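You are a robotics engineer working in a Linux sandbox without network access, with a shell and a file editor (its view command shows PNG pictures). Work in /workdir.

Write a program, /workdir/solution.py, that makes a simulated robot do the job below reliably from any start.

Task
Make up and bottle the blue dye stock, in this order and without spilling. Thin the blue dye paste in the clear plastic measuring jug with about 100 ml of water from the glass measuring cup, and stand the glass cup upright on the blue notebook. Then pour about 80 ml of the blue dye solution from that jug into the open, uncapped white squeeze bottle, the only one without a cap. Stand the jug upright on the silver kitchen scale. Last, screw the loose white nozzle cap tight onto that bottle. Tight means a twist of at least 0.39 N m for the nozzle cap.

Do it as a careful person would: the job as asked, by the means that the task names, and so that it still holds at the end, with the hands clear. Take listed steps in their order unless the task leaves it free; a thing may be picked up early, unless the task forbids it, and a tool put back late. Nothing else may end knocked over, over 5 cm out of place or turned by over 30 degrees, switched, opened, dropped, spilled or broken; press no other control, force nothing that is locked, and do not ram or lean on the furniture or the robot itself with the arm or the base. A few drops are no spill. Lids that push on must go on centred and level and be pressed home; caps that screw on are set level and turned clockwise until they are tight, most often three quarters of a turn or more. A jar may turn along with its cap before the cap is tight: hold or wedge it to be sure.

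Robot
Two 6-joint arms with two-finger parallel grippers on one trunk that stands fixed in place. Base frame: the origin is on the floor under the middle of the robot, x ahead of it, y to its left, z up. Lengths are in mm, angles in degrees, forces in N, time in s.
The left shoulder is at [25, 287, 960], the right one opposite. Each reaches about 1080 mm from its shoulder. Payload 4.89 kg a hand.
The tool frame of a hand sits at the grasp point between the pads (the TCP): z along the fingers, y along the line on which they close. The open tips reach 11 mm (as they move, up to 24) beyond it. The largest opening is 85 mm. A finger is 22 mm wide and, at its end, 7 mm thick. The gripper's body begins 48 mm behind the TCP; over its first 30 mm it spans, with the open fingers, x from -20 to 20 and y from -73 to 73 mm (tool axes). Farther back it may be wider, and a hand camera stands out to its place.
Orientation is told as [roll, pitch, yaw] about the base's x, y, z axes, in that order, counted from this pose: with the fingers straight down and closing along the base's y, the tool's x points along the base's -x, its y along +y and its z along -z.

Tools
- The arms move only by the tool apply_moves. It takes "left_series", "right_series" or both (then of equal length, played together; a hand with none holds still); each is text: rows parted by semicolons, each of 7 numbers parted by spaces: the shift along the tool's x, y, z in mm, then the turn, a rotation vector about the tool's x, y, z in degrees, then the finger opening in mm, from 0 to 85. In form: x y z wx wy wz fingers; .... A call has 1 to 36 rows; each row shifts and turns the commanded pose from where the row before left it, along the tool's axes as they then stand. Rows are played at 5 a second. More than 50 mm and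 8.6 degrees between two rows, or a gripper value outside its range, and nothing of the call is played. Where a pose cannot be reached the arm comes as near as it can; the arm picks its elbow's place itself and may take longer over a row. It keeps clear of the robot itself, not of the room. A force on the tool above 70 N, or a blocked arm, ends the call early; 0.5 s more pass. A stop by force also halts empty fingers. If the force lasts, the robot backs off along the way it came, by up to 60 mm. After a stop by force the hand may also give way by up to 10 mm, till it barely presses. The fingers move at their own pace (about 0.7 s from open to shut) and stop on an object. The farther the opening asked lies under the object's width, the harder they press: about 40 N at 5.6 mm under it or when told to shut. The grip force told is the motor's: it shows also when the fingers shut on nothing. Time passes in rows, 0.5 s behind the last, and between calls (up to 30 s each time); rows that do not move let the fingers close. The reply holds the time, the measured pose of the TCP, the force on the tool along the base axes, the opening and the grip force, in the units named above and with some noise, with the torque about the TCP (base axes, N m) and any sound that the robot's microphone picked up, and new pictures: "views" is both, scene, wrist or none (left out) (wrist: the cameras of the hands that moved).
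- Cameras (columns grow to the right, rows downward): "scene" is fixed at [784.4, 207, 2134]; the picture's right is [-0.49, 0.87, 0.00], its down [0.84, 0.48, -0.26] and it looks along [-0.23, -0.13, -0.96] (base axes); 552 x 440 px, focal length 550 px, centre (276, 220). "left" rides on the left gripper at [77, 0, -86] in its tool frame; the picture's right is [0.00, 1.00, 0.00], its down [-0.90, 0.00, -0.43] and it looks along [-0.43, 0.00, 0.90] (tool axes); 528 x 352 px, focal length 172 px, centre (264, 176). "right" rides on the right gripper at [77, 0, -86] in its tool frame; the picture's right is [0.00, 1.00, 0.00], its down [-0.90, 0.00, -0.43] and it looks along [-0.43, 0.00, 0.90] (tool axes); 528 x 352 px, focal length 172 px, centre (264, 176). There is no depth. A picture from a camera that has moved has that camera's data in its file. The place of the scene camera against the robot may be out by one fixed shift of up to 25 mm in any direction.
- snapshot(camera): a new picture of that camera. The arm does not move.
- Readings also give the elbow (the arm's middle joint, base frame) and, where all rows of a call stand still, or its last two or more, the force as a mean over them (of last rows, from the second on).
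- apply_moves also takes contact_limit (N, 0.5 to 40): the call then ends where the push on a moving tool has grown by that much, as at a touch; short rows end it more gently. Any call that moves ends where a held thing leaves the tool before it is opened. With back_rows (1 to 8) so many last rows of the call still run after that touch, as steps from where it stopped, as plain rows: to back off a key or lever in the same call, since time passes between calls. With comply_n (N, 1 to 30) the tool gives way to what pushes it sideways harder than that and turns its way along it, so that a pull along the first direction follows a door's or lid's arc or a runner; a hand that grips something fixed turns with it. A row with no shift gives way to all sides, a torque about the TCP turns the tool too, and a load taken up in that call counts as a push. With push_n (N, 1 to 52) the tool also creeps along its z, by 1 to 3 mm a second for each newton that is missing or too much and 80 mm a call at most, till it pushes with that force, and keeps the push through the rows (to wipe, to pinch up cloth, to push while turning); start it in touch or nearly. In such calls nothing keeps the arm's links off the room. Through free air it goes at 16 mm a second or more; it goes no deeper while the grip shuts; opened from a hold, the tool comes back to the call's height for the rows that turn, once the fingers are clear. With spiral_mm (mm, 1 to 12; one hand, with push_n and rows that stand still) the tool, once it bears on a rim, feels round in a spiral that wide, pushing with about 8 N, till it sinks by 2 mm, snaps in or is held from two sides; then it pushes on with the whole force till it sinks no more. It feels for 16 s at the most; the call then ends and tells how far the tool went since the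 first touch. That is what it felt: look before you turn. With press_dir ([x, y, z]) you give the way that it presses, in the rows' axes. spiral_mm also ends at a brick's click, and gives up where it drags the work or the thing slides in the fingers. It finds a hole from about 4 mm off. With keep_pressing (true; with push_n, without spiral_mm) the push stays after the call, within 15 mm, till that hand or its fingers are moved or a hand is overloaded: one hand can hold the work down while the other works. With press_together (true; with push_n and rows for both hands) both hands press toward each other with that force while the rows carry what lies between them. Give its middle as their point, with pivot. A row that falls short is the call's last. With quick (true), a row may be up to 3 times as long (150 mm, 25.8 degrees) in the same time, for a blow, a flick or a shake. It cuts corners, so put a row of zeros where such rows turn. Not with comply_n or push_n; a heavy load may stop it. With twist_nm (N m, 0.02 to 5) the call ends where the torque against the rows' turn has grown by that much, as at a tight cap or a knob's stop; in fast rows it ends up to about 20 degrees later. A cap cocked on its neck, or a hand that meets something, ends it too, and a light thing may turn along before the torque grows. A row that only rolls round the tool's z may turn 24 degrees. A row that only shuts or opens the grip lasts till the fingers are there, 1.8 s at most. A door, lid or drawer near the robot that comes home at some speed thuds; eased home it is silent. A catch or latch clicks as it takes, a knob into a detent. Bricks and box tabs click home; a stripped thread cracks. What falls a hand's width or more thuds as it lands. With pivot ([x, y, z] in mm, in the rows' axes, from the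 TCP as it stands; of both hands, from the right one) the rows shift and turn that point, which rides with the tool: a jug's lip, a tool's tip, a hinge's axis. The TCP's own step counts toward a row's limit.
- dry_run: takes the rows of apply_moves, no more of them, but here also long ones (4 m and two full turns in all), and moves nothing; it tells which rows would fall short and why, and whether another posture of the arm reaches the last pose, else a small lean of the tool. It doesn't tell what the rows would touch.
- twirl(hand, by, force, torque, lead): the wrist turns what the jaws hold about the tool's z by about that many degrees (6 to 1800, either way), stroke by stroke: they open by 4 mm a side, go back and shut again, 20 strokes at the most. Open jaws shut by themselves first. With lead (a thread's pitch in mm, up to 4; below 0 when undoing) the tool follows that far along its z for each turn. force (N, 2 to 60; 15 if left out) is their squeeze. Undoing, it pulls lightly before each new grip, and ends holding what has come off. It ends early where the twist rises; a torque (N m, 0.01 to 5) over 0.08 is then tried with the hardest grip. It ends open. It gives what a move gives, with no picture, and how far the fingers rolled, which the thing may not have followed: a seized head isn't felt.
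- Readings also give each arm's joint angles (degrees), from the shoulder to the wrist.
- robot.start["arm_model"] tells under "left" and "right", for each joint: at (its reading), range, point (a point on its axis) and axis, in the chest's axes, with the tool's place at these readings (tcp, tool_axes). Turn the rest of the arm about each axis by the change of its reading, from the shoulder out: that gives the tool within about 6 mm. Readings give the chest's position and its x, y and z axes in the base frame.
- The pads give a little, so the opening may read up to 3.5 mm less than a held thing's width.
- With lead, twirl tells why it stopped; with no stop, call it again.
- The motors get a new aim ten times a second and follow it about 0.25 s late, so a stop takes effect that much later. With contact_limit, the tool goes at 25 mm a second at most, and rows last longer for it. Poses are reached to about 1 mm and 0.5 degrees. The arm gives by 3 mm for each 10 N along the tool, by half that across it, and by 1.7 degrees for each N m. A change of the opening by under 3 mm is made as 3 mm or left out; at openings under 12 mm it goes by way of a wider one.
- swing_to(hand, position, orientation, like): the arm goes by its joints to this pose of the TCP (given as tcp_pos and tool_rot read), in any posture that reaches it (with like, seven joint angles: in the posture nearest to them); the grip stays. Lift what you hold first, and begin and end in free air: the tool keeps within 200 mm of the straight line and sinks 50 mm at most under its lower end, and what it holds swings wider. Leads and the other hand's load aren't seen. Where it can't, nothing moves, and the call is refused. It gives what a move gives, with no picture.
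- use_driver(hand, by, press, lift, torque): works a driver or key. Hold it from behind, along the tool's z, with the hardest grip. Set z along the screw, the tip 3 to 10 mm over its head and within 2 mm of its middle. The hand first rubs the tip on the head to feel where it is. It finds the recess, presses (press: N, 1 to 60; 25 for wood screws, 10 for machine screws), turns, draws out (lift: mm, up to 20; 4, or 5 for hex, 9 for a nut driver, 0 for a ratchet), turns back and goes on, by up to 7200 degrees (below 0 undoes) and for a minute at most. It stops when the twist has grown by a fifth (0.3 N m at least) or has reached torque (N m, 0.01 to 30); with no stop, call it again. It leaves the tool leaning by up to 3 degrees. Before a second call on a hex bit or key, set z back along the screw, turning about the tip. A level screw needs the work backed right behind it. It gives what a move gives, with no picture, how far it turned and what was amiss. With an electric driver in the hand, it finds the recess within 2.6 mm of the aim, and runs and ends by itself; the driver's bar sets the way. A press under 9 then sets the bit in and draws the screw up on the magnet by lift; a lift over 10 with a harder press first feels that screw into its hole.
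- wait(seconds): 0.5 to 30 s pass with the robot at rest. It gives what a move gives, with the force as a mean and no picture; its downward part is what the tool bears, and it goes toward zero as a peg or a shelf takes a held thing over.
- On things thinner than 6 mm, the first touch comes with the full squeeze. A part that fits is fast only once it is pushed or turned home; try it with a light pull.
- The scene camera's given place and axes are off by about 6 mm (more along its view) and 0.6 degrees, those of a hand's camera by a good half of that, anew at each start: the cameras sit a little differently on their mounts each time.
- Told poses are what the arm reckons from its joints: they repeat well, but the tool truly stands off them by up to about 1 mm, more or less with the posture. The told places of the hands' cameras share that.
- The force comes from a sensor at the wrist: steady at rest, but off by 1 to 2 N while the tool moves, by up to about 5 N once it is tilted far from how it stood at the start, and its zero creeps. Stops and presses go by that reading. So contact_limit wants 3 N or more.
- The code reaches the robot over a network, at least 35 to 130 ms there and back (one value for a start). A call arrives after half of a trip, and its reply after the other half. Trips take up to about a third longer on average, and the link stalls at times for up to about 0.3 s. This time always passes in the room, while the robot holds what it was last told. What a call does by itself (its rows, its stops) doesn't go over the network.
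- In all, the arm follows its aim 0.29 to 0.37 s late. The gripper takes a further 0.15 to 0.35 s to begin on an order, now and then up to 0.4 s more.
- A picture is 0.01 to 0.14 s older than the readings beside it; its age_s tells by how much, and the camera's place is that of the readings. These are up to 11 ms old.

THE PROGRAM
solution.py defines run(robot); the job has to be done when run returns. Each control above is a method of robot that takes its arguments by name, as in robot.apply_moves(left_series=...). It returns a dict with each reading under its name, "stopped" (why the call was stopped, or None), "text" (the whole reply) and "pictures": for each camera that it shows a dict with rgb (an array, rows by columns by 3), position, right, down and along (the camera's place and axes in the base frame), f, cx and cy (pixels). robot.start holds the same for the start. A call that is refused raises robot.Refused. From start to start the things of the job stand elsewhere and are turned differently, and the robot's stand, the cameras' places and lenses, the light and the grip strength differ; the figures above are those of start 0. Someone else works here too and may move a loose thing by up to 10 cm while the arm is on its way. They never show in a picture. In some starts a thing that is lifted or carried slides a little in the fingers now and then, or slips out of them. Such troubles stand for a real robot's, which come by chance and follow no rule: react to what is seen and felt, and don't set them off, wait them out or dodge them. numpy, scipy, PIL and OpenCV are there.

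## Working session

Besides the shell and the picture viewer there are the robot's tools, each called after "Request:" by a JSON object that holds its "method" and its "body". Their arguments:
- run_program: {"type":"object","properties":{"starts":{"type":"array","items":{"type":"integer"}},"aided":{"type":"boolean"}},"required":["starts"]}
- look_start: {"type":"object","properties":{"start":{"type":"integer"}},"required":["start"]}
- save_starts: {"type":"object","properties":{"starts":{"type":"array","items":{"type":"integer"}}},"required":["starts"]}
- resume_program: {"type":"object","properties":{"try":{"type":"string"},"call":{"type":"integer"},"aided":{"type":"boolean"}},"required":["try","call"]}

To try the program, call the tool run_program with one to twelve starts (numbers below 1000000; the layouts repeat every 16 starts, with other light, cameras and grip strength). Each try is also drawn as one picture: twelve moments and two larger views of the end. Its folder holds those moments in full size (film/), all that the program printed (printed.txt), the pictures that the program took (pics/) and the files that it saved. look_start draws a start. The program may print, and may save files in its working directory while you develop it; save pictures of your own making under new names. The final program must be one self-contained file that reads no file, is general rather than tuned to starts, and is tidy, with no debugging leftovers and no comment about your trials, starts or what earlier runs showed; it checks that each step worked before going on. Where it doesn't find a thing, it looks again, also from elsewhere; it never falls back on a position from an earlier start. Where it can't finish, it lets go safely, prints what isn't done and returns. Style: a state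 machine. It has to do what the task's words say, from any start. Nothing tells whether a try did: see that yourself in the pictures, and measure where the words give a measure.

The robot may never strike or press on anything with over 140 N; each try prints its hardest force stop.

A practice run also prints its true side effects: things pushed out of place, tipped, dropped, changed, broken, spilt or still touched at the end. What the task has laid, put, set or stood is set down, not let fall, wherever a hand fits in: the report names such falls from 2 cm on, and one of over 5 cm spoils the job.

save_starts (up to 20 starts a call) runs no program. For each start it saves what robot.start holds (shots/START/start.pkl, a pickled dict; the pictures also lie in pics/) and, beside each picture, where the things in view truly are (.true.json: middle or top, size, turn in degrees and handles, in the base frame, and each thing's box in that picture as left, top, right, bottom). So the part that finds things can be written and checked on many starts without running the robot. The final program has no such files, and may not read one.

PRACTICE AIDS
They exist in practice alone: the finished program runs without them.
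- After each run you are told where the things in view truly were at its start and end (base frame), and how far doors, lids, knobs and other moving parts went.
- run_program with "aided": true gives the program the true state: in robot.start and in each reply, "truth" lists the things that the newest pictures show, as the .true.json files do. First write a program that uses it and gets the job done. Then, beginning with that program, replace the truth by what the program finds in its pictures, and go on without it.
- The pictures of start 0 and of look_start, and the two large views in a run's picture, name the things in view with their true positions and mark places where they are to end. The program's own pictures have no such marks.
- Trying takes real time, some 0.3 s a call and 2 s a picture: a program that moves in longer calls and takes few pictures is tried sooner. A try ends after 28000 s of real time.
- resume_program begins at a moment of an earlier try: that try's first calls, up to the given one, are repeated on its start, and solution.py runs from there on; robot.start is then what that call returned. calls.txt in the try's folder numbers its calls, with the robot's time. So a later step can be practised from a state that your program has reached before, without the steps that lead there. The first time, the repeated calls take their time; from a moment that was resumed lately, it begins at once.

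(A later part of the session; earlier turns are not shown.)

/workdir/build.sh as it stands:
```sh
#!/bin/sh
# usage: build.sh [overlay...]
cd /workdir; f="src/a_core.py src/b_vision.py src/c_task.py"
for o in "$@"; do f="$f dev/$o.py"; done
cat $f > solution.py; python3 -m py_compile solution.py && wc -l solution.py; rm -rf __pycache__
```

View /workdir/dev/a.png

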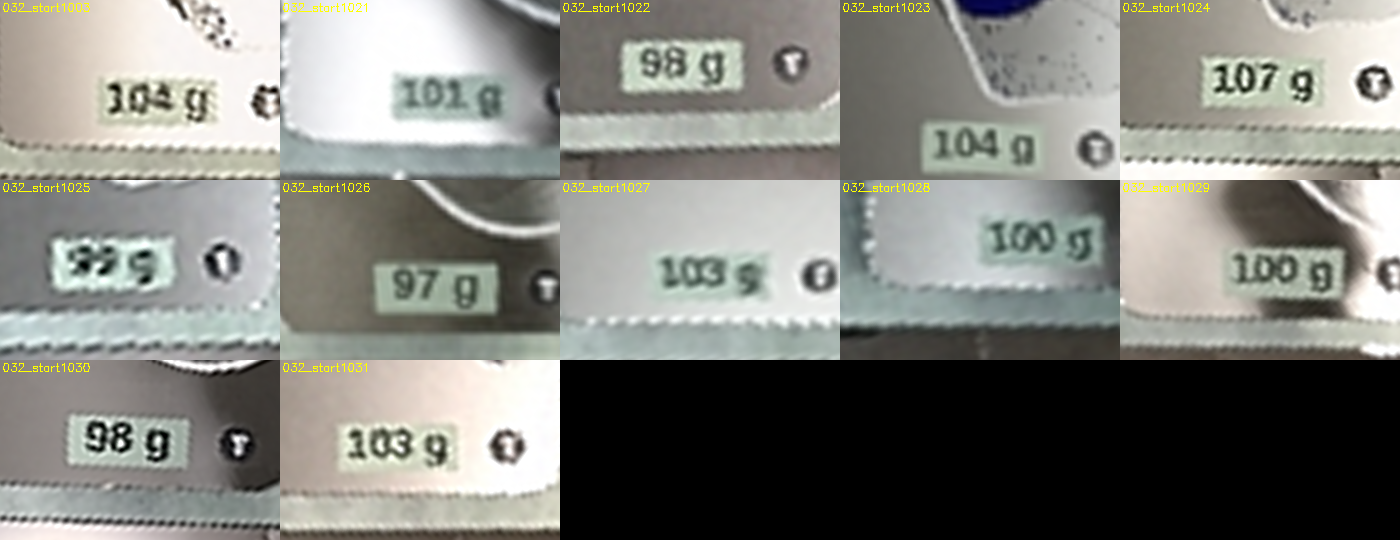

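```bash
cd /workdir && ./build.sh && wc solution.py && sed -n 1,420p solution.py
```

```text
1581 solution.py
 1581 10219 81764 solution.py
"""Thin the blue dye paste, bottle 80 ml of it and cap the bottle.

Lengths are in mm, angles in degrees, volumes in ml.  A pose is a 4 x 4 matrix in the base frame.
The frame of a vessel lies in the middle of its bottom, with z up its axis and x toward its spout.
"""
import copy
import itertools
import math
from collections import Counter, namedtuple
from dataclasses import dataclass
from typing import Callable

import cv2
import numpy as np
from numpy.linalg import inv, norm
from scipy import ndimage
from scipy.spatial.transform import Rotation

COUNTER = 900.0         # height of the work top
CLUTTER = 62.0          # low things that are not looked for stay under this height
TALL = 260.0            # the height of things that may stand around the work area
FREE_AHEAD = 350.0      # nothing stands nearer to the robot than this
WATER_ML = 100.0
DYE_ML = 80.0
PASTE_ML = 25.0
CAP_TORQUE = 0.55       # N m, with a margin over the 0.39 that counts as tight
HANDS = ("left", "right")


class Trouble(Exception):
    """A step did not work out."""


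class BadHold(Trouble):
    """The step cannot go on with the thing lying in the hand as it does."""


# ---------------------------------------------------------------- geometry

def vec(*values):
    return np.array(values, float)


def heading(angle):
    return vec(math.cos(math.radians(angle)), math.sin(math.radians(angle)), 0)


def pose_of(position=(0, 0, 0), rotation=np.eye(3)):
    pose = np.eye(4)
    pose[:3, :3], pose[:3, 3] = rotation, position
    return pose


def shift(x, y, z):
    return pose_of((x, y, z))


def turn(axis, angle):
    return pose_of(rotation=Rotation.from_euler(axis, angle, degrees=True).as_matrix())


def nudges(steps):
    """The poses for rows of a shift (first three numbers) and a rotation vector (last three)."""
    poses = np.tile(np.eye(4), (len(steps), 1, 1))
    poses[:, :3, :3], poses[:, :3, 3] = Rotation.from_rotvec(steps[:, 3:], degrees=True).as_matrix(), steps[:, :3]
    return poses


def step_between(a, b):
    """The shift and rotation vector that lead from pose a to pose b, in the axes of a."""
    delta = inv(a) @ b
    return np.r_[delta[:3, 3], Rotation.from_matrix(delta[:3, :3]).as_rotvec(degrees=True)]


def standing(x, y, yaw=0.0, z=COUNTER):
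    return shift(x, y, z) @ turn("z", yaw)


def raised(pose, by):
    return shift(0, 0, by) @ pose


def place(pose, points):
    return np.asarray(points, float) @ pose[:3, :3].T + pose[:3, 3]


def yaw_of(pose):
    return math.degrees(math.atan2(pose[1, 0], pose[0, 0]))


def tilt_of(pose):
    return math.degrees(math.acos(min(1.0, pose[2, 2])))


def wrap(angle):
    return (angle + 180.0) % 360.0 - 180.0


def apart(a, b):
    """Level distance between two poses."""
    return norm(a[:2, 3] - b[:2, 3])


def ring(radius, z, angles):
    a = np.radians(angles)
    return np.column_stack(np.broadcast_arrays(radius * np.cos(a), radius * np.sin(a), z))


def blend(a, b, fractions):
    """Poses on the straight line from a to b.  The turn about the vertical is kept apart from the
    rest of the rotation, so that a thing that is upright at both ends stays upright in between."""
    t = np.asarray(fractions, float)[:, None]
    quat = Rotation.from_matrix(b[:3, :3] @ a[:3, :3].T).as_quat()
    twist = wrap(2 * math.degrees(math.atan2(quat[2], quat[3])))
    swing = Rotation.from_matrix((turn("z", -twist) @ b)[:3, :3] @ a[:3, :3].T).as_rotvec()
    spin = Rotation.from_rotvec(t * vec(0, 0, twist), degrees=True) * Rotation.from_rotvec(t * swing)
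    poses = np.tile(np.eye(4), (len(t), 1, 1))
    poses[:, :3, :3] = spin.as_matrix() @ a[:3, :3]
    poses[:, :3, 3] = a[:3, 3] + t * (b[:3, 3] - a[:3, 3])
    return poses


def line(a, b):
    """A path of closely spaced poses from a to b."""
    step = step_between(a, b)
    return blend(a, b, np.linspace(0, 1, 2 + int(max(norm(step[:3]) / 12, norm(step[3:]) / 5))))


DOWN = turn("y", 180)   # fingers straight down, closing along y


# ---------------------------------------------------------------- the arms

SHOULDER = vec(60, 420, 960)    # on the first joint's axis of the left arm; the right one is its mirror image
UPPER_ARM, FOREARM, WRIST_OFFSET, WRIST_LINK, TOOL_LENGTH = 425.0, 392.0, 134.0, 100.0, 242.0
JOINT_RANGE = np.array([[-100, 100], [-60, 105], [9, 158], [-60, 267], [14, 166], [-171, 171]], float)
UP = vec(0, 0, 1)


def posture(hand, poses):
    """Joint angles (NaN where out of reach) and centres of spheres along the arm, for tool poses."""
    side = vec(1, 1 if hand == "left" else -1, 1)
    x, z, tcp = (poses[:, :3, k] * side for k in (0, 2, 3))
    wrist = tcp - TOOL_LENGTH * z - SHOULDER
    with np.errstate(invalid="ignore"):
        pan = np.arctan2(wrist[:, 1], wrist[:, 0]) + np.arcsin(WRIST_OFFSET / np.hypot(*wrist[:, :2].T))
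        out = np.column_stack([np.cos(pan), np.sin(pan), 0 * pan])
        across = np.cross(UP, out)
        pitch = np.arctan2(-(z * out).sum(1), -z[:, 2])
        link = np.cos(pitch)[:, None] * out - np.sin(pitch)[:, None] * UP
        end = wrist + WRIST_OFFSET * across - WRIST_LINK * link
        reach, height = (end * out).sum(1), end[:, 2]
        bend = np.arccos((reach ** 2 + height ** 2 - UPPER_ARM ** 2 - FOREARM ** 2) / (2 * UPPER_ARM * FOREARM))
        lift = np.arctan2(reach, height) - np.arctan2(FOREARM * np.sin(bend), UPPER_ARM + FOREARM * np.cos(bend))
        joints = np.degrees(np.column_stack([
            -pan, lift, bend, lift + bend - pitch, np.arccos(-(z * across).sum(1)),
            np.arctan2((x * np.cross(z, link)).sum(1), -(x * link).sum(1))]))
    elbow = UPPER_ARM * (np.sin(lift)[:, None] * out + np.cos(lift)[:, None] * UP)
    centres = [elbow + t * (end - elbow) for t in np.linspace(0, 1, 7)]
    centres += [end - d * across for d in (70, 140)] + [wrist - 50 * link]
    centres += [t * elbow - 138 * across for t in (0.5, 0.75, 1.0)]
    return joints, (np.stack(centres, 1) + SHOULDER) * side


ARM_RADII = vec(70, 55, 50, 50, 50, 50, 55, 52, 55, 50, 65, 65, 75)     # the first seven make the forearm


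def slack(joints):
    """Per pose, how many degrees the tightest joint is from its limit; negative where out of reach."""
    room = np.minimum(joints - JOINT_RANGE[:, 0], JOINT_RANGE[:, 1] - joints).min(1)
    return np.nan_to_num(room, nan=-99.0)


def fingertip(opening):
    """How far the fingertips reach beyond the TCP."""
    return 24.0 - 13.0 * (opening / 85.0) ** 2.4


def hand_spheres(opening):
    """The gripper with its camera as spheres (x, y, z, radius) in the tool frame."""
    tip, half, share = fingertip(opening), opening / 2, opening / 85.0
    knuckle, crank = vec(half + 21, tip - 53), vec(50 + 7 * share, -65 - 22 * share)
    spheres = [(82, 0, -97, 25), (52, 0, -115, 16), (0, 0, -105, 39), (0, 0, -135, 40), (0, 0, -170, 44),
               (0, 0, -205, 46), (0, 0, -245, 54)]
    for x, y in itertools.product((-1, 1), repeat=2):
        spheres += [(4 * x, y * (half + 7), tip - back, 8) for back in (8, 20, 32)]
        spheres += [(8 * x, y * r, z, 13) for r, z in (knuckle, (knuckle + crank) / 2, crank)]
        spheres += [(8 * x, 18 * y, -70, 24), (-40, 11 * y, 9 * x - 101, 18)]
    return np.array(spheres, float)


# ---------------------------------------------------------------- the things

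# outside: height, radii of rim and foot, reach and height of the spout's lip, reach of the handle;
# inside: height of the floor, radius at height 0, its growth with height, reach of the edge that pours
Vessel = namedtuple("Vessel", "height rim foot lip lip_height handle floor bore taper weir")
CUP = Vessel(86.0, 39.5, 32.0, 47.5, 85.0, 66.0, 5.0, 29.0, 0.085, 39.0)
JUG = Vessel(112.0, 55.5, 40.0, 65.3, 109.0, 91.0, 2.0, 38.3, 0.122, 62.0)
BOTTLE_RADIUS, BOTTLE_SHOULDER, BOTTLE_HEIGHT, NECK_RADIUS = 25.5, 140.0, 161.0, 17.0
CAPPED_HEIGHT = 188.0
CAP_RADIUS, CAP_SKIRT, CAP_HEIGHT = 19.0, 12.0, 34.0
CAP_PITCH, CAP_SUNK = 3.2, 9.0      # of the thread; how far the skirt reaches down the neck when half screwed on
NOTEBOOK_HEIGHT, SCALE_HEIGHT = 13.0, 18.0


def filled(vessel, level):
    """The volume in an upright vessel up to a level."""
    low, high = (vessel.bore + vessel.taper * z for z in (vessel.floor, level))
    return math.pi * (high ** 3 - low ** 3) / (3000 * vessel.taper)


def holds(vessel, tilt):
    """The most that stays in a vessel that is tilted toward its spout."""
    z, lean = np.arange(vessel.floor + 0.5, vessel.height), math.radians(tilt)
    radius = vessel.bore + vessel.taper * z
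    shore = np.clip((vessel.weir - ((vessel.height - z) * math.cos(lean) + 2.5) / math.sin(lean)) / radius, -1, 1)
    return (radius ** 2 * (np.arccos(shore) - shore * np.sqrt(1 - shore ** 2))).sum() / 1000


def vessel_spheres(vessel):
    """The wall, spout and handle of a vessel as small spheres in its own frame."""
    size, parts = 6.0, []
    for t in np.linspace(0, 1, 7):
        radius = vessel.foot + t * (vessel.rim - vessel.foot) - size + 1
        z = size - 1 + t * (vessel.height - 2 * size + 2)
        parts.append(ring(radius, z, np.arange(0, 360, 20)))
        parts.append([(radius + t * (vessel.lip - vessel.rim - 2), 0, z), (size - vessel.handle, 0, max(z, 30))])
    centres = np.vstack(parts)
    return np.column_stack([centres, np.full(len(centres), size)])


CAP_SPHERES = np.array([(*p, 7.0) for p in ring(CAP_RADIUS - 6, 6, np.arange(0, 360, 45))])


def post(centre, radius, top):
    """An upright cylinder that stands on the counter: x, y, radius, height of its top."""
    return centre[0], centre[1], radius, top


def vessel_posts(vessel, pose):
    top = pose[2, 3] + vessel.height
    handle, spout = place(pose, [(15 - vessel.handle, 0, 0), (vessel.lip - 14, 0, 0)])
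    return [post(pose[:3, 3], vessel.rim, top), post(handle, 17, top), post(spout, 15, top)]


def bottle_posts(pose, height=BOTTLE_HEIGHT):
    return [post(pose[:3, 3], BOTTLE_RADIUS, COUNTER + BOTTLE_SHOULDER + 3),
            post(pose[:3, 3], CAP_RADIUS, COUNTER + height)]


def gap_to_posts(centres, radii, posts):
    """Per pose, the least distance of spheres (centres: poses x spheres x 3) from posts."""
    gap, (x, y, z) = np.full(centres.shape[:2], np.inf, "f"), np.moveaxis(centres, 2, 0).astype("f", order="C")
    for post_x, post_y, radius, top in np.float32(posts):
        level, above = np.sqrt((x - post_x) ** 2 + (y - post_y) ** 2) - radius, z - top
        outside = np.sqrt(np.maximum(level, 0) ** 2 + np.maximum(above, 0) ** 2)
        gap = np.minimum(gap, outside + np.minimum(np.maximum(level, above), 0))
    return np.minimum((gap - radii).min(1), 500)


def gap_to_spheres(centres, radii, others):
    """Per pose, the least distance of spheres from other spheres (rows of x, y, z, radius)."""
    gap, (x, y, z) = np.full(centres.shape[:2], np.inf, "f"), np.moveaxis(centres, 2, 0).astype("f", order="C")
    low, high = centres.min((0, 1)) - 150, centres.max((0, 1)) + 150
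    near = (others[:, :3] + others[:, 3:] > low) & (others[:, :3] - others[:, 3:] < high)
    others = np.float32(others[near.all(1)])
    for group in np.array_split(others, 1 + len(others) * gap.size // 100000):
        a, b, c, radius = group.T[..., None, None]
        gap = np.minimum(gap, (np.sqrt((x - a) ** 2 + (y - b) ** 2 + (z - c) ** 2) - radius).min(0, initial=500))
    return (gap - radii).min(1)


# ---------------------------------------------------------------- moving

BRISK, CARRY, GENTLE = (45.0, 8.0), (18.0, 4.5), (8.0, 2.5)     # mm and degrees a row
# grasp: the tool's pose in the thing's frame; width: of the thing there; opening: of the fingers around it
Load = namedtuple("Load", "name spheres grasp width opening")


def segment(a, b):
    return np.linspace(a, b, 2 + int(norm(b - a) / 12))


def find_way(start, goal, free, tries=300):
    """The corners of a way from start to goal, or None.  Two trees grow toward each other
    from the ends; free tells how many points at the beginning of a segment can be passed."""
    def passable(a, b):
        return free(segment(a, b)) == len(segment(a, b))

    def straightened(corners):
        points = np.vstack([segment(a, b)[:-1:2] for a, b in zip(corners, corners[1:])] + [corners[-1]])
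        kept = [0]
        while kept[-1] < len(points) - 1:
            later = range(len(points) - 1, kept[-1] + 1, -1)
            kept.append(next((i for i in later if passable(points[kept[-1]], points[i])), kept[-1] + 1))
        return list(points[kept])

    if passable(start, goal):
        return [start, goal]
    random, trees = np.random.default_rng(0), ([[start]], [[goal]])
    for attempt in range(tries):
        aim = start + random.choice([0, 0.25, 0.5, 0.75, 1]) * (goal - start)
        aim, branches = aim + random.normal(0, random.choice([40, 90, 160]), len(aim)), [None, None]
        for side in (attempt % 2, 1 - attempt % 2):
            branch = min(trees[side], key=lambda branch: norm(branch[-1] - aim))
            points = segment(branch[-1], aim)
            count = free(points)
            if count == len(points) or count > 2:
                branch = branch + [points[-1 if count == len(points) else count - 2]]
                trees[side].append(branch)
            branches[side], aim = branch, branch[-1]
        if count == len(points):
            return straightened(straightened(branches[0] + branches[1][-2::-1])[::-1])[::-1]
    return None


class Arm:
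    """One arm: its readings, what it holds, and motion that keeps clear of the known things."""

    def __init__(self, cell, hand):
        self.cell, self.hand = cell, hand
        self.order = 85.0       # the opening asked of the fingers
        self.spread = None      # the opening with which the fingers came in around a thing, while they are there
        self.load = None
        self.gripped = None     # the load's grasp before it could slide
        self.misses = []        # tool poses at which something has gone wrong

    def reading(self, name):
        return np.array(self.cell.readings[f"{self.hand}_{name}"], float)

    @property
    def pose(self):
        rotation = Rotation.from_euler("xyz", self.reading("tool_rot"), degrees=True).as_matrix()
        return pose_of(self.reading("tcp_pos"), rotation) @ DOWN

    @property
    def opening(self):
        return float(np.clip(self.reading("grip_width"), 0, 85))

    @property
    def joints(self):
        return np.delete(self.reading("joint angles"), 2)

    @property
    def other(self):
        return next(arm for arm in self.cell.arms.values() if arm is not self)

    @property
    def held_pose(self):
        return self.pose @ inv(self.load.grasp)

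    def body(self, poses, opening=None, load=None):
        """Centres and radii of the spheres of hand, load and arm at tool poses."""
        load = load or self.load
        spheres = hand_spheres(opening or (load.width if load else self.opening))
        if load:
            spheres = np.vstack([spheres, np.c_[place(inv(load.grasp), load.spheres[:, :3]), load.spheres[:, 3]]])
        links = np.nan_to_num(posture(self.hand, poses)[1], nan=5000.0)
        centres = spheres[:, :3] @ poses[:, :3, :3].transpose(0, 2, 1) + poses[:, None, :3, 3]
        return np.concatenate([centres, links], 1), np.r_[spheres[:, 3], ARM_RADII]

    def spheres(self, poses=None, load=None):
        """The room that the arm takes up now, or along some poses, as rows of x, y, z, radius."""
        centres, radii = self.body(self.pose[None] if poses is None else poses, load=load)
        return np.column_stack([centres.reshape(-1, 3), np.tile(radii, len(centres))])

    def gaps(self, poses, opening=None, load=None, ignore=(), floor=COUNTER + CLUTTER, avoid=None):
        """Per pose, four clearances: from things, from a floor level, from the other arm (or from the
        spheres in avoid), and between the hand and its own forearm.  The arms get a wider berth."""
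        centres, radii = self.body(poses, opening, load)
        avoid = self.other.spheres() if avoid is None else avoid
        lowest = np.where(centres[..., 0] + radii > FREE_AHEAD, centres[..., 2] - radii, 2000.0).min(1)
        hand = len(radii) - len(ARM_RADII)
        own = np.min([norm(centres[:, :hand] - centres[:, [k]], axis=2) - radii[:hand] - radii[k]
                      for k in range(hand, hand + 7, 2)], axis=(0, 2))
        return np.column_stack([gap_to_posts(centres, radii, self.cell.obstacles(ignore)), lowest - floor + 20,
                                gap_to_spheres(centres, radii, avoid) - 10, own - 14])

    def strain(self, poses, **clearance):
        """Per pose, a cost for being near the joints' limits, things or earlier misses; infinite if impossible."""
        joints = posture(self.hand, poses)[0]
        room, gap = slack(joints), np.full(len(poses), -1.0)
        if (room > 1).any():
            gap[room > 1] = self.gaps(poses[room > 1], **clearance).min(1)
        cost = 2 * np.maximum(0, 18 - room) + np.maximum(0, 35 - gap) + 6 * np.maximum(0, 12 - gap)
        cost += np.fmax(0, 42 - joints[:, 2])       # a nearly straight elbow leaves little reach in hand
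        for miss in self.misses:
            turned = Rotation.from_matrix(miss[:3, :3].T @ poses[:, :3, :3]).magnitude()
            cost += 50 * np.maximum(0, 1 - turned - norm(poses[:, :3, 3] - miss[:3, 3], axis=1) / 100)
        return np.where(gap > 2, cost, np.inf)

    def effort(self, poses):
        """Per pose, a cost for the joints' way there."""
        return np.nan_to_num(np.abs(posture(self.hand, poses)[0] - self.joints)).sum(1) / 20

    def play(self, rows, **options):
        """Play rows of shifts and turns; returns why the call was stopped, or None."""
        series = "; ".join(" ".join(f"{v:.3f}" for v in (*row, self.order)) for row in rows)
        stopped = self.cell.call("apply_moves", **{f"{self.hand}_series": series}, **options)["stopped"]
        if self.load and ("left the tool" in (stopped or "") or self.opening < self.load.width - 6):
            name, pose, self.load = self.load.name, self.held_pose, None
            self.cell.things[name] = standing(*pose[:2, 3], yaw_of(pose))
            raise Trouble(f"the {name} slipped out of the {self.hand} hand")
        return stopped

    def follow(self, path, speed=BRISK, touch=None):
        """Go along a path with a soft start and stop.  With touch (N) the move may end at a contact,
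        and the result tells whether it did."""
        path = np.concatenate([self.pose[None], path])
        self.cell.last_aim = self, path[-1]
        turns = Rotation.from_matrix(path[:-1, :3, :3].transpose(0, 2, 1) @ path[1:, :3, :3]).magnitude()
        lengths = np.maximum(norm(np.diff(path[:, :3, 3], axis=0), axis=1) / speed[0], np.degrees(turns) / speed[1])
        along = np.r_[0, np.cumsum(lengths + 1e-6)]
        ends = np.linspace(0, along[-1], 1 + math.ceil(along[-1] / 32))
        for begin, end in zip(ends, ends[1:]):
            count = math.ceil(end - begin) + (3 if end - begin > 1 else 1)
            ramp = np.minimum(1, (np.minimum(np.arange(count), np.arange(count)[::-1]) + 1) / 3)
            index = np.interp(begin + (end - begin) * np.cumsum(ramp) / ramp.sum(), along, np.arange(len(path)))
            whole = np.minimum(index.astype(int), len(path) - 2)
            poses = [self.pose] + [blend(path[i], path[i + 1], [t])[0] for i, t in zip(whole, index - whole)]
```

```bash
cd /workdir && sed -n 420,900p solution.py
```

```text
            poses = [self.pose] + [blend(path[i], path[i + 1], [t])[0] for i, t in zip(whole, index - whole)]
            rows = np.array([step_between(a, b) for a, b in zip(poses, poses[1:])])
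            excess = np.maximum(norm(rows[:, :3], axis=1) / 49.5, norm(rows[:, 3:], axis=1) / 8.5).clip(1)
            stopped = self.play(rows / excess[:, None], **({"contact_limit": touch} if touch else {}))
            if stopped and touch:
                return True
            if stopped:
                raise Trouble(f"the {self.hand} arm was stopped: {stopped}")
            if norm(self.pose[:3, 3] - poses[-1][:3, 3]) > 20:
                raise Trouble(f"the {self.hand} arm fell short of its path")
        return False

    def move(self, goal, speed=BRISK, touch=None):
        return self.follow(line(self.pose, goal)[1:], speed, touch)

    def settle(self, goal, tolerance=0.6):
        """Take out what is left of the distance to a goal."""
        for _ in range(2):
            step = step_between(self.pose, goal)
            if norm(step[:3]) < tolerance and norm(step[3:]) < tolerance / 2:
                break
            self.move(goal, GENTLE)

    def roll_to(self, angle):
        """Turn the last joint alone; a higher angle leaves more room for turning clockwise."""
        by = (self.joints[5] if self.hand == "left" else -self.joints[5]) - angle
        self.follow(np.array([self.pose @ turn("z", a) for a in np.linspace(0, by, 30)[1:]]))

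    def grip(self, opening):
        self.order = opening
        self.play(np.zeros((3, 6)))

    def let_go(self):
        """Open the fingers and draw them out the way they came in, as far as the arm's reach allows."""
        if self.load:
            self.cell.things[self.load.name], self.load = self.held_pose, None
        self.grip(self.spread)
        self.spread = None
        way = line(self.pose, self.pose @ shift(0, 0, -70))
        self.follow(way[np.cumprod(slack(posture(self.hand, way)[0]) > 1) > 0], CARRY)

    def plan(self, goal, **clearance):
        """The straight legs of a way to a goal with room to spare, or None.  Near its ends the way
        may be as close to things as the ends themselves are.  It is sought among points of five
        numbers: the position, an extra turn about the vertical, and the share of the turn to the goal."""
        ends = np.array([self.pose, goal])
        room, end_gaps = slack(posture(self.hand, ends)[0]), self.gaps(ends, **clearance)
        if room[1] <= 0 or end_gaps[1].min() < 0:
            return None
        scale = vec(1, 1, 1, 2.4, 2.4 * norm(step_between(*ends)[3:]) + 1)

        def poses_at(points):
            points = points / scale
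            poses = blend(*ends, points[:, 4].clip(0, 1))
            poses[:, :3, :3] = Rotation.from_rotvec(points[:, 3:4] * UP, degrees=True).as_matrix() @ poses[:, :3, :3]
            poses[:, :3, 3] = points[:, :3]
            return poses

        def free(points):
            poses = poses_at(points)
            joints = posture(self.hand, poses)[0]
            distance = norm(poses[:, None, :3, 3] - ends[:, :3, 3], axis=2)
            smooth = np.abs(np.diff(joints, axis=0, prepend=joints[:1])).max(1) < 30
            count = np.cumprod(smooth & (slack(joints) > np.minimum(4, (room - 1.5 + 0.03 * distance).min(1)))).sum()
            wanted = np.minimum(margin, (end_gaps - 1.5 + margin / 150 * distance[:count, :, None]).min(1))
            return count and np.cumprod((self.gaps(poses[:count], **clearance) >= wanted).all(1)).sum()

        def roll_on_way_to(point):
            return np.nansum(np.abs(np.diff(posture(self.hand, poses_at(segment(first, point)))[0][:, 5])))

        first = vec(*ends[0, :3, 3], 0, 0)
        last = min((vec(*goal[:3, 3], extra, 1) * scale for extra in (0, 360, -360)), key=roll_on_way_to)
        for margin in (34.0, 20.0, 9.0) if self.load else (22.0, 9.0):      # a load may slide on the way
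            corners = find_way(first, last, free)
            if corners:
                return [poses_at(segment(a, b)) for a, b in zip(corners, corners[1:])]
        return None

    def travel(self, goals, **clearance):
        """Go to the first of some goals to which a clear way is found, and return it."""
        for goal in goals:
            self.cell.last_aim = self, goal
            legs = self.plan(goal, **clearance)
            if legs:
                for leg in legs:
                    self.follow(leg[1:], CARRY if self.load else BRISK)
                return goal
        raise Trouble(f"no clear way for the {self.hand} arm")

    def park(self):
        """Withdraw the hand to the robot's side of the counter."""
        side = 1 if self.hand == "left" else -1
        rests = [standing(x, side * y, z=z) @ DOWN for x, y, z in ((360, 400, 1200), (400, 300, 1260))]
        if min(apart(self.pose, rest) for rest in rests) > 10:
            self.travel(rests)
        if self.order < 85 and not self.load:
            self.grip(85)


# ---------------------------------------------------------------- pictures

CAMERA = vec(77, 0, -86)    # in the tool frame
NOMINAL_MOUNT = shift(*CAMERA) @ turn("y", -25.47) @ turn("z", 90)


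class Picture:
    """A picture with its camera, whose axes are right, down and along the view.  Its layers hold the
    logarithms of brightness and of colour ratios, and NaN where something is in the way."""

    def __init__(self, shot, pose=np.eye(4)):
        self.pose, self.focal, self.centre = pose, float(shot["f"]), vec(shot["cx"], shot["cy"]) - 0.5
        red, green, blue = np.moveaxis(cv2.GaussianBlur(np.float32(shot["rgb"]), (0, 0), 0.6) + 16, 2, 0)
        self.layers = {"bright": np.log((red + green + blue) / 3), "blue": np.log(2 * blue / (red + green)),
                       "white": np.log((red + blue) / (2 * green)), "red": np.log(2 * red / (green + blue))}
        self.grey = np.sqrt((red + green + blue) / 3)

    @property
    def eye(self):
        return self.pose[:3, 3]

    def project(self, points):
        local = (points - self.eye) @ self.pose[:3, :3]
        return self.centre + self.focal * local[..., :2] / np.maximum(local[..., 2:], 1.0)

    def sample(self, layer, columns, rows):
        return cv2.remap(self.layers[layer], np.float32(columns), np.float32(rows), cv2.INTER_LINEAR,
                         borderValue=math.nan)

    def values(self, layer, points):
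        """What a layer shows at rows of points."""
        return self.sample(layer, *np.moveaxis(self.project(points), 2, 0))

    def hide(self, spheres):
        """Blank out what spheres may cover."""
        mask, depths = np.zeros(self.grey.shape, np.uint8), (spheres[:, :3] - self.eye) @ self.pose[:3, 2]
        for pixel, radius, depth in zip(self.project(spheres[:, :3]), spheres[:, 3], depths):
            if depth > 1.5 * radius:
                cv2.circle(mask, [int(v) for v in pixel], round(1.2 * self.focal * radius / depth), 1, -1)
        for layer in self.layers.values():
            layer[mask > 0] = np.nan


# A curve on a thing, and what a layer shows across it.  The taps weigh three samples: to the right of
# the curve, on it and to its left, width (mm) apart; a ring that runs anticlockwise has its inside to the left.
# Of the two weights, one is for a view from straight above and one for a view aslant.
# A curve that faces is turned about the thing's axis so that x points to the camera.
Curve = namedtuple("Curve", "points taps layer width weights faces", defaults=("bright", 0, (1, 1), False))
MORE, LESS, RIDGE, GROOVE = (-1, 0, 1), (1, 0, -1), (-0.5, 1, -0.5), (0.5, -1, 0.5)
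EDGE, LINE = (-1.5, 0, 1.5), (-0.75, 1.5, -0.75)    # these count with either sign
CLEAR = {"bright": 0.04, "blue": 0.04, "white": 0.01, "red": 0.1}        # what counts as a clear contrast


def match(picture, curves, poses, blur=0.0):
    """For each pose, how well the curves show in the picture (up to 1), and which share of them is in view.
    Contrast along a curve counts against it."""
    x, y, z = ((picture.eye - poses[:, None, :3, 3]) @ poses[:, :3, :3])[:, 0].T
    facing = poses @ nudges(np.degrees(np.arctan2(y, x))[:, None] * vec(0, 0, 0, 0, 0, 1))
    aslant = np.interp(np.degrees(np.arctan2(np.hypot(x, y), z)), (4, 12), (0, 1))
    weights = np.array([curve.weights for curve in curves]) @ [1 - aslant, aslant]
    frames = [np.float32(inv(picture.pose) @ frame)[:, :3].transpose(1, 0, 2) for frame in (poses, facing)]
    total, seen = np.zeros((2, len(poses)))
    for curve, weight in zip(curves, weights / weights.sum(0)):
        if not weight.any():
            continue
        local = frames[curve.faces] @ np.float32(np.c_[curve.points, np.ones(len(curve.points))].T)
        scale = picture.focal / np.maximum(local[2], 1)
        pixels = local[:2] * scale + np.float32(picture.centre)[:, None, None]
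        tangents = np.gradient(pixels, axis=2)
        tangents *= np.maximum(1.2, max(curve.width, blur) * scale) / (np.sqrt((tangents ** 2).sum(0)) + 1e-6)
        across, along = (sum(tap * picture.sample(curve.layer, *(pixels + side * way))
                             for side, tap in zip((-1, 0, 1), curve.taps) if tap)
                         for way in (np.array([tangents[1], -tangents[0]]), tangents))
        contrast = across / (np.abs(across) + 2 * np.abs(along) + CLEAR[curve.layer])
        contrast = 1.3 * np.abs(contrast) - 0.3 if curve.taps in (EDGE, LINE) else contrast
        visible = np.isfinite(contrast)
        total += weight * np.where(visible, contrast, 0).mean(1)
        seen += weight * visible.mean(1)
    return total, seen


def climb(score, pose, spread, stiffness=0.0):
    """The pose with the highest score near a pose, and that score.  It is shifted and turned in its own
    axes by about the spread (six numbers); the stiffness draws it back toward where it began."""
    random, free = np.random.default_rng(0), np.flatnonzero(spread)
    mean, cover = np.zeros(len(free)), np.eye(len(free))
    for _ in range(4 + 3 * len(free)):
        draws = mean + random.standard_normal((60 * len(free), len(free))) @ np.linalg.cholesky(cover).T
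        steps = np.zeros((len(draws), 6))
        steps[:, free] = draws
        poses = pose @ nudges(steps * spread)
        scores = score(poses) - stiffness * (draws ** 2).sum(1)
        best = draws[np.argsort(-scores)[:6 * len(free)]]
        mean, cover = best.mean(0), 0.15 * cover + (best - best.mean(0)).T @ (best - best.mean(0)) / len(best)
    return poses[scores.argmax()], scores.max()


def stroke(a, b, count=8):
    return np.linspace(a, b, count)


def finger_curves():
    """Outlines of the open gripper against a bright ground, in the tool frame."""
    lines = [stroke((8.64, 48.5, 11.67), (8.64, 43.6, 11.67), 6),
             stroke((5.6, 42.63, 11.67), (-7.5, 42.63, 11.67)),
             stroke((-10.54, 42.63, 8.7), (-10.54, 42.63, -23), 16),
             stroke((11.05, 14.5, -47.88), (11.05, 8.8, -47.88)),
             stroke((11.05, 6.8, -48.15), (11.05, 1.5, -49.57), 6)]
    return [Curve(points * (1, side, 1), taps, weights=(len(points),) * 2)
            for points in lines for side, taps in ((1, LESS), (-1, MORE))]


def true_mount(pictures):
    """Where the camera sits on the hand, from the outline of the open fingers in its pictures."""
    mean = copy.copy(pictures[0])
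    mean.pose, mean.layers = np.eye(4), {"bright": np.mean([picture.grey for picture in pictures], 0) / 30}
    curves, mount = finger_curves(), NOMINAL_MOUNT
    for spread in (vec(5, 5, 5, 0, 0, 0), vec(1.5, 1.5, 1.5, 0.3, 0.3, 0.3)):
        mount = climb(lambda mounts: match(mean, curves, inv(mounts))[0], mount, spread, 0.001)[0]
    return mount


# ---------------------------------------------------------------- finding things

def circle(radius, z, count=24, x=0.0, y=0.0):
    return ring(radius, z, np.linspace(0, 360, count, endpoint=False)) + (x, y, 0)


def spouted(radius, z, reach, droop, spread, angles=np.arange(-180, 180, 9)):
    """A rim that is drawn out to a spout, over about an angle to either side."""
    share = np.exp(-(angles / spread) ** 2)
    return ring(radius + (reach - radius) * share, z - droop * share, angles)


def sides(x, y, z, inset=0.0):
    """The four sides of a level rectangle between two x and two y, without the ends at the corners."""
    corners = np.array([(x[0], y[0], z), (x[1], y[0], z), (x[1], y[1], z), (x[0], y[1], z)], float)
    ends = zip(corners, np.roll(corners, -1, 0))
    return [stroke(a + inset * (b - a), b + inset * (a - b), 6) for a, b in ends]


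def flanks(radius, low, high, top_radius=None):
    """The two sides of an upright cylinder or cone, as a camera on its x axis sees them."""
    side = stroke(ring(radius, low, [83])[0], ring(top_radius or radius, high, [83])[0], 10)
    return [side, side[::-1] * (1, -1, 1)]


# The look of a thing: its curves, the step (mm) and the number of yaws with which it is sought (none for
# a round thing), and the least score at which it counts as seen.
Look = namedtuple("Look", "curves step yaws least")
NEAR_SIDE, FAR_SIDE = range(-60, 61, 12), range(120, 241, 12)
CUP_RIM, JUG_RIM, SPOUT = (39.6, 83, 48.6, 0, 20), (55.1, 112, 63.8, 3.2, 15.3), np.arange(-24, 25, 4)
SCALE_EDGES = sides((-126, 91), (-84, 84), SCALE_HEIGHT, 0.12)      # about the middle of its pan
SCALE_DISPLAY = sides((-116, -91), (-30, 30), SCALE_HEIGHT, 0.12)
SCALE_BUTTON = circle(7, SCALE_HEIGHT, 8, -104, -55)
LOOKS = {
    "cup": Look([
        Curve(spouted(*CUP_RIM, SPOUT), LESS, "bright", 1.5, (1.5, 0.3)),
        Curve(spouted(*CUP_RIM), LESS, "bright", 3, (3, 1.5)),                      # the glass looks dark edge-on
        Curve(spouted(*CUP_RIM), EDGE, "bright", 1.5, (1, 2)),
        Curve(ring(39.5, 81, NEAR_SIDE), GROOVE, "bright", 3, (0, 1), True),
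        Curve(circle(31, 52), MORE, "bright", 6, (1.5, 0)),                         # its bottom is clear
        Curve(ring(35, 45, NEAR_SIDE), LESS, "bright", 6, (0, 0.7), True),
        *(Curve(side, LESS, "bright", 6, (0, 0.3), True) for side in flanks(33, 5, 78, 40)),
        Curve(circle(5, 72, 8, -58.5), LESS, "bright", 6, (0, 1.5)),                # the bend of the handle
        Curve(circle(5, 79, 8, -59.5), LESS, "bright", 3, (0.4, 0))], 3, 1, 0.35),
    "jug": Look([
        Curve(spouted(*JUG_RIM), RIDGE, "bright", 5, (2.5, 2.5)),
        Curve(spouted(*JUG_RIM), RIDGE, "bright", 2.5, (1.5, 1.5)),
        Curve(spouted(*JUG_RIM, SPOUT), RIDGE, "bright", 3.5, (1, 1)),
        Curve(circle(40, 16), MORE, "white", 7, (1.5, 1.5)),                        # the dye
        *(Curve(side, MORE, "white", 4, (0.5, 0.2)) for side in sides((-84, -60), (-11, 11), 105)[::2])], 3, 1, 0.33),
    "bottle": Look([
        Curve(circle(25.5, 140), MORE, "white", 3, (1.5, 0)),                       # the shoulder
        Curve(circle(25.5, 140), EDGE, "bright", 1.5, (1, 0)),
        Curve(circle(14.7, 161), EDGE, "bright", 1.5, (1, 0.5)),                    # the open mouth
        Curve(circle(11, 161), EDGE, "white", 6, (1.5, 0)),
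        Curve(circle(12, 161), LESS, "red", 6, (1.2, 0)),                           # no red tip
        Curve(ring(25.5, 140, NEAR_SIDE), MORE, "bright", 1.5, (0, 1), True),
        Curve(ring(23, 2, NEAR_SIDE), LESS, "bright", 3, (0, 1), True),             # the bottom
        Curve(ring(23, 2, FAR_SIDE), RIDGE, "bright", 6, (0, 0.5), True),
        *(Curve(side, EDGE, "bright", 1.5, (0, 1), True) for side in flanks(25.2, 5, 135)),
        *(Curve(side, MORE, "white", 5, (0, 1), True) for side in flanks(25.2, 5, 135))], 3, 0, 0.3),
    "cap": Look([
        Curve(circle(18.5, 11), MORE, "white", 4, (1.5, 1.5)),
        Curve(circle(18.5, 12), MORE, "bright", 1.5, (1.5, 1.5)),
        Curve(circle(5, 14, 8), LESS, "bright", 2, (1.3, 0)),                       # the nozzle
        Curve(circle(4, 19, 8), LESS, "bright", 5, (0, 1.3))], 3, 0, 0.3),
    "notebook": Look([
        Curve(side, MORE, "blue", 4) for side in sides((-75, 75), (-104, 104), NOTEBOOK_HEIGHT, 0.08)], 14, 24, 0.5),
    "scale": Look([
        *(Curve(side, MORE, "white", 5) for side in SCALE_EDGES),
        *(Curve(side, EDGE, "bright", 4, (0.7, 0.7)) for side in SCALE_EDGES),
        *(Curve(side, LESS, "white", 8, (0.5, 0.5)) for side in SCALE_DISPLAY),
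        Curve(SCALE_BUTTON, GROOVE, "bright", 4, (0.7, 0.7))], 12, 24, 0.26),
}
CLOSE_UP = np.arange(-180, 180, 6)
IN_HAND = {
    "cup": [Curve(spouted(38.6, 82.5, 48.5, 0, 20, CLOSE_UP), LINE, "bright", 2, (3, 3)),
            Curve(spouted(40.1, 82.5, 49, 0, 20, CLOSE_UP), EDGE, "bright", 1, (1.5, 1.5)),
            Curve(ring(39, 83.5, NEAR_SIDE), GROOVE, "bright", 2.8, (1.5, 1.5), True),
            Curve(circle(4, 72, 8, -57.6), LESS, "bright", 4)],
    "jug": [Curve(spouted(*JUG_RIM, CLOSE_UP), RIDGE, "bright", 3, (2, 2)),
            Curve(spouted(*JUG_RIM, SPOUT), RIDGE, "bright", 3, (0.5, 0.5))],
    "cap": [Curve(circle(17.1, 12), MORE, "bright", 2, (1.5, 1.5)),
            Curve(ring(18.1, 12, range(-125, 126, 10)), MORE, "bright", 0.8, (3, 3), True),
            Curve(ring(18.2, 12, FAR_SIDE), MORE, "bright", 0.8, (0.7, 0.7), True),
            Curve(ring(19.1, 0, NEAR_SIDE), EDGE, "bright", 0.8, (1, 1), True),
            Curve(ring(2.6, 33.6, NEAR_SIDE[::2]), MORE, "bright", 0.8, (0.7, 0.7), True),      # the nozzle
            Curve(ring(4.8, 15.6, NEAR_SIDE[::2]), LESS, "bright", 0.8, (0.5, 0.5), True),
            *(Curve(side, LESS, "bright", 0.8, (0.4, 0.4), True) for side in flanks(4.3, 16, 30, 2.7))],
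}


def likeness(pictures, curves, poses, blur=0.0):
    """For each pose, how much some pictures look as they would with a thing there."""
    total, seen = np.zeros((2, len(poses)))
    for picture in pictures:
        near = np.flatnonzero((np.abs(picture.project(poses[:, :3, 3]) / picture.centre - 1) < 1.4).all(1))
        for part in (near[i:i + 1000] for i in range(0, len(near), 1000)):
            score, share = match(picture, curves, poses[part], blur)
            total[part] += score
            seen[part] += share
    return 1.3 * total / (seen + 0.3)


def sightings(pictures, look, spots, count, belief=None):
    """The likeliest poses of a thing that stands near one of some spots, as pairs of score and pose.
    A pose scores less the farther it is from a belief."""
    def score(poses, blur=0.0):
        doubt = 0 if belief is None else (norm(poses[:, :2, 3] - belief[:2, 3], axis=1) / 1000
                                          + 0.03 * bool(look.yaws) * (1 - poses[:, :2, 0] @ belief[:2, 0]))
        return likeness(pictures, look.curves, poses, blur) - doubt

    def placed(spots, yaws):
        turns = np.arange(yaws)[:, None] * vec(0, 0, 360 / yaws)
        return nudges(np.c_[np.repeat(spots, yaws, 0), np.tile(turns, (len(spots), 1))])

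    poses, found = placed(spots, look.yaws or 1), []
    scores = score(poses, 0.6 * look.step)
    for _ in range(count):
        pose = poses[scores.argmax()]
        scores[norm(poses[:, :2, 3] - pose[:2, 3], axis=1) < 4 * look.step] = -1
        if look.yaws == 1:
            turned = pose @ placed(grid(0, (4.5, 4.5), 1.5), 45)
            pose = turned[score(turned).argmax()]
        found.append(climb(score, pose, vec(0.5 * look.step, 0.5 * look.step, 0, 0, 0, 6 * bool(look.yaws)))[::-1])
    return sorted(found, key=lambda sighting: -sighting[0])


def grid(centre, reach, step):
    """Points around a centre, as far as a reach along x and along y."""
    return np.array(list(itertools.product(*(np.arange(-r, r + 1, step) for r in reach), [0]))) + centre


def capped_bottles(pictures):
    """The poses of the bottles that bear a red tip."""
    found = []
    for picture in pictures:
        redness = picture.layers["red"] - np.nanmedian(picture.layers["red"])
        for pixel in cv2.connectedComponentsWithStats(np.uint8(redness > 0.6))[3][1:]:
            ray = picture.pose[:3, :3] @ np.r_[(pixel - picture.centre) / picture.focal, 1]
            tip = picture.eye + ray * (COUNTER + CAPPED_HEIGHT - 10 - picture.eye[2]) / ray[2]
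            if all(norm(tip[:2] - pose[:2, 3]) > 25 for pose in found):
                score, pose = sightings(pictures, LOOKS["bottle"], grid((*tip[:2], COUNTER), (9, 9), 3), 1)[0]
                found += [pose] if score > 0.27 else []
    return found


def slipped(picture, name, tool, grasp):
    """The grasp with which a thing lies between the fingers, and its score.  From the grasp given the
    thing may have slid and turned along the pads, and given way a little otherwise; that grasp is
    kept unless another one fits clearly better."""
    def score(poses):
        return likeness([picture], IN_HAND[name], poses @ inv(grasp))

    steps = np.array(list(itertools.product(range(-12, 13, 2), [0], range(-16, 45, 2), [0], range(-18, 19, 3), [0])))
    starts, sizes = tool @ nudges(steps), (steps ** 2).sum(1)
    scores = score(starts) - 0.12 * sizes / (sizes + 250)
    fits = [climb(score, start, vec(2, 0.7, 2, 0.7, 2, 0.7), 0.004) for start in (tool, starts[scores.argmax()])]
    pose, best = fits[int(fits[1][1] > fits[0][1] + 0.05)]
    before = score(tool[None])[0]
    return (grasp @ inv(pose) @ tool, best) if best > max(before + 0.08, 0.3) else (grasp, before)


# ---------------------------------------------------------------- levels

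BOTTLE_BORE, BOTTLE_FLOOR = 24.5, 1.2


def facing(picture, pose):
    """The heading from a thing toward the camera, in the thing's frame."""
    x, y, _ = place(inv(pose), picture.eye)
    return math.degrees(math.atan2(y, x))


def jug_content(picture, pose):
    """The volume in the standing jug, from the height of the far edge of the blue surface; 0 if none shows."""
    heights, angles = np.arange(-8, 50, 0.25), facing(picture, pose) + np.arange(130, 231, 3)
    points = place(pose, [ring(JUG.bore + JUG.taper * h, h, angles) for h in heights])
    drop = -ndimage.gaussian_filter1d(picture.values("blue", points), 7, axis=0, order=1)
    edge = np.sqrt(np.fmax(drop, 0)).mean(1)
    return filled(JUG, heights[edge.argmax()]) if edge.max() > 0.045 else 0.0


def bottle_content(picture, pose):
    """The volume in the bottle; 0 if no blue shows.  Through its near wall show three zones: the side of
    the liquid, its paler top, and the empty part; the level is the one that tells them apart best."""
    heights, angles = np.arange(0, BOTTLE_SHOULDER - 10, 0.5), facing(picture, pose) + np.arange(-50, 51, 4)
    points = np.array([ring(BOTTLE_BORE, h, angles) for h in heights])
    blue = picture.values("blue", place(pose, points))
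    blue -= np.median(blue[-80:], axis=0)
    sight = points - place(inv(pose), picture.eye)
    chord = -2 * (sight[..., :2] * points[..., :2]).sum(2) / (sight[..., :2] ** 2).sum(2)
    usable = np.isfinite(blue) & (points[..., 2] > 3)
    enters, leaves = points[usable][:, 2], (points[..., 2] + chord * sight[..., 2])[usable]   # near and far wall
    best = (0.0, 0.0, 0.0)
    for level in heights[12:160]:
        zone = (enters >= level) * 1 + (leaves > level)
        sums, counts = np.bincount(zone, blue[usable], 3), np.bincount(zone, None, 3).clip(1)
        best = max(best, ((sums ** 2 / counts).sum(), level, sums[0] / counts[0]))
    return math.pi * BOTTLE_BORE ** 2 * (best[1] - BOTTLE_FLOOR) / 1000 if best[2] > 0.08 else 0.0


# ---------------------------------------------------------------- the work cell

POSTS = {
    "cup": lambda pose: vessel_posts(CUP, pose),
    "jug": lambda pose: vessel_posts(JUG, pose),
    "bottle": bottle_posts,
    "cap": lambda pose: [post(pose[:3, 3], CAP_RADIUS, pose[2, 3] + CAP_HEIGHT)],
    "notebook": lambda pose: [],
    "scale": lambda pose: [],
}
TOPS = {"notebook": NOTEBOOK_HEIGHT, "scale": SCALE_HEIGHT, "jug": JUG.height, "cup": CUP.height,
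        "bottle": BOTTLE_HEIGHT, "cap": CAP_HEIGHT}
RESTS = {"notebook": (75, 104), "scale": (91, 84)}      # half the sizes of the tops on which things can stand
WORK_AREA = (730, 50, COUNTER), (260, 640)              # its middle, and how far it reaches along x and y
CUP_SPHERES, JUG_SPHERES = vessel_spheres(CUP), vessel_spheres(JUG)
SCREENS = {"cup": CUP_SPHERES, "jug": np.array([[0, 0, 10, JUG.foot]]), "cap": CAP_SPHERES}    # what blocks the view
SLIDE = 14.0                                            # a load that has slid so far is gripped anew
NOTHING = np.array([[0.0, 0.0, -1e4, 0.0]])             # a sphere that is in nobody's way
# Overviews for the left hand (the right one mirrors them): x, y, height, yaw and lean of the tool.
OVERVIEWS = ([(660, 420, 1260, 0, 6), (700, 400, 1240, -90, 8), (740, 120, 1230, 0, -4)],
             [(560, 520, 1230, 0, 0), (780, 220, 1210, -45, 0), (620, 140, 1230, 0, 20)])


def viewpoints(target, sights, distances, leans=(0, 20), rolls=range(0, 360, 30)):
    """Tool poses from which the hand's camera has a target in the free part of its picture, along
    sights (heading and dip).  The later a distance or lean stands in its list, the higher its cost."""
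    poses, costs = [], []
    for sight, (i, distance), (j, lean) in itertools.product(sights, enumerate(distances), enumerate(leans)):
        aim = shift(*target) @ turn("z", sight[0]) @ turn("y", 90 + sight[1]) @ shift(0, 0, -distance)
        mount = turn("y", lean) @ shift(*-CAMERA)
        poses += [aim @ turn("z", roll) @ mount for roll in rolls]
        costs += [25.0 * i + 8.0 * j] * len(rolls)
    return np.array(poses), np.array(costs)


def spots_on(centre, load):
    """Tool poses that stand a load upright on a point, turned every way."""
    return np.array([shift(*centre) @ turn("z", yaw) @ load.grasp for yaw in range(0, 360, 15)])


def cheapest(choices, costs, what, trouble=Trouble):
    """The possible choices, the cheapest first."""
    ranked = [choices[i] for i in np.argsort(costs) if np.isfinite(costs[i])]
    if not ranked:
        raise trouble(f"no way to {what}")
    return ranked


class Cell:
    """The robot, and what it knows of the things around it."""

    def __init__(self, robot):
        self.robot, self.readings = robot, dict(robot.start)
        self.arms = {hand: Arm(self, hand) for hand in HANDS}
        self.last_aim = None    # the arm that was sent somewhere last, and the pose
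        self.mounts = dict.fromkeys(HANDS, NOMINAL_MOUNT)
        self.finger_views = {hand: [] for hand in HANDS}
        self.things = {}        # the poses of the things of the job that are found and not in a hand
```

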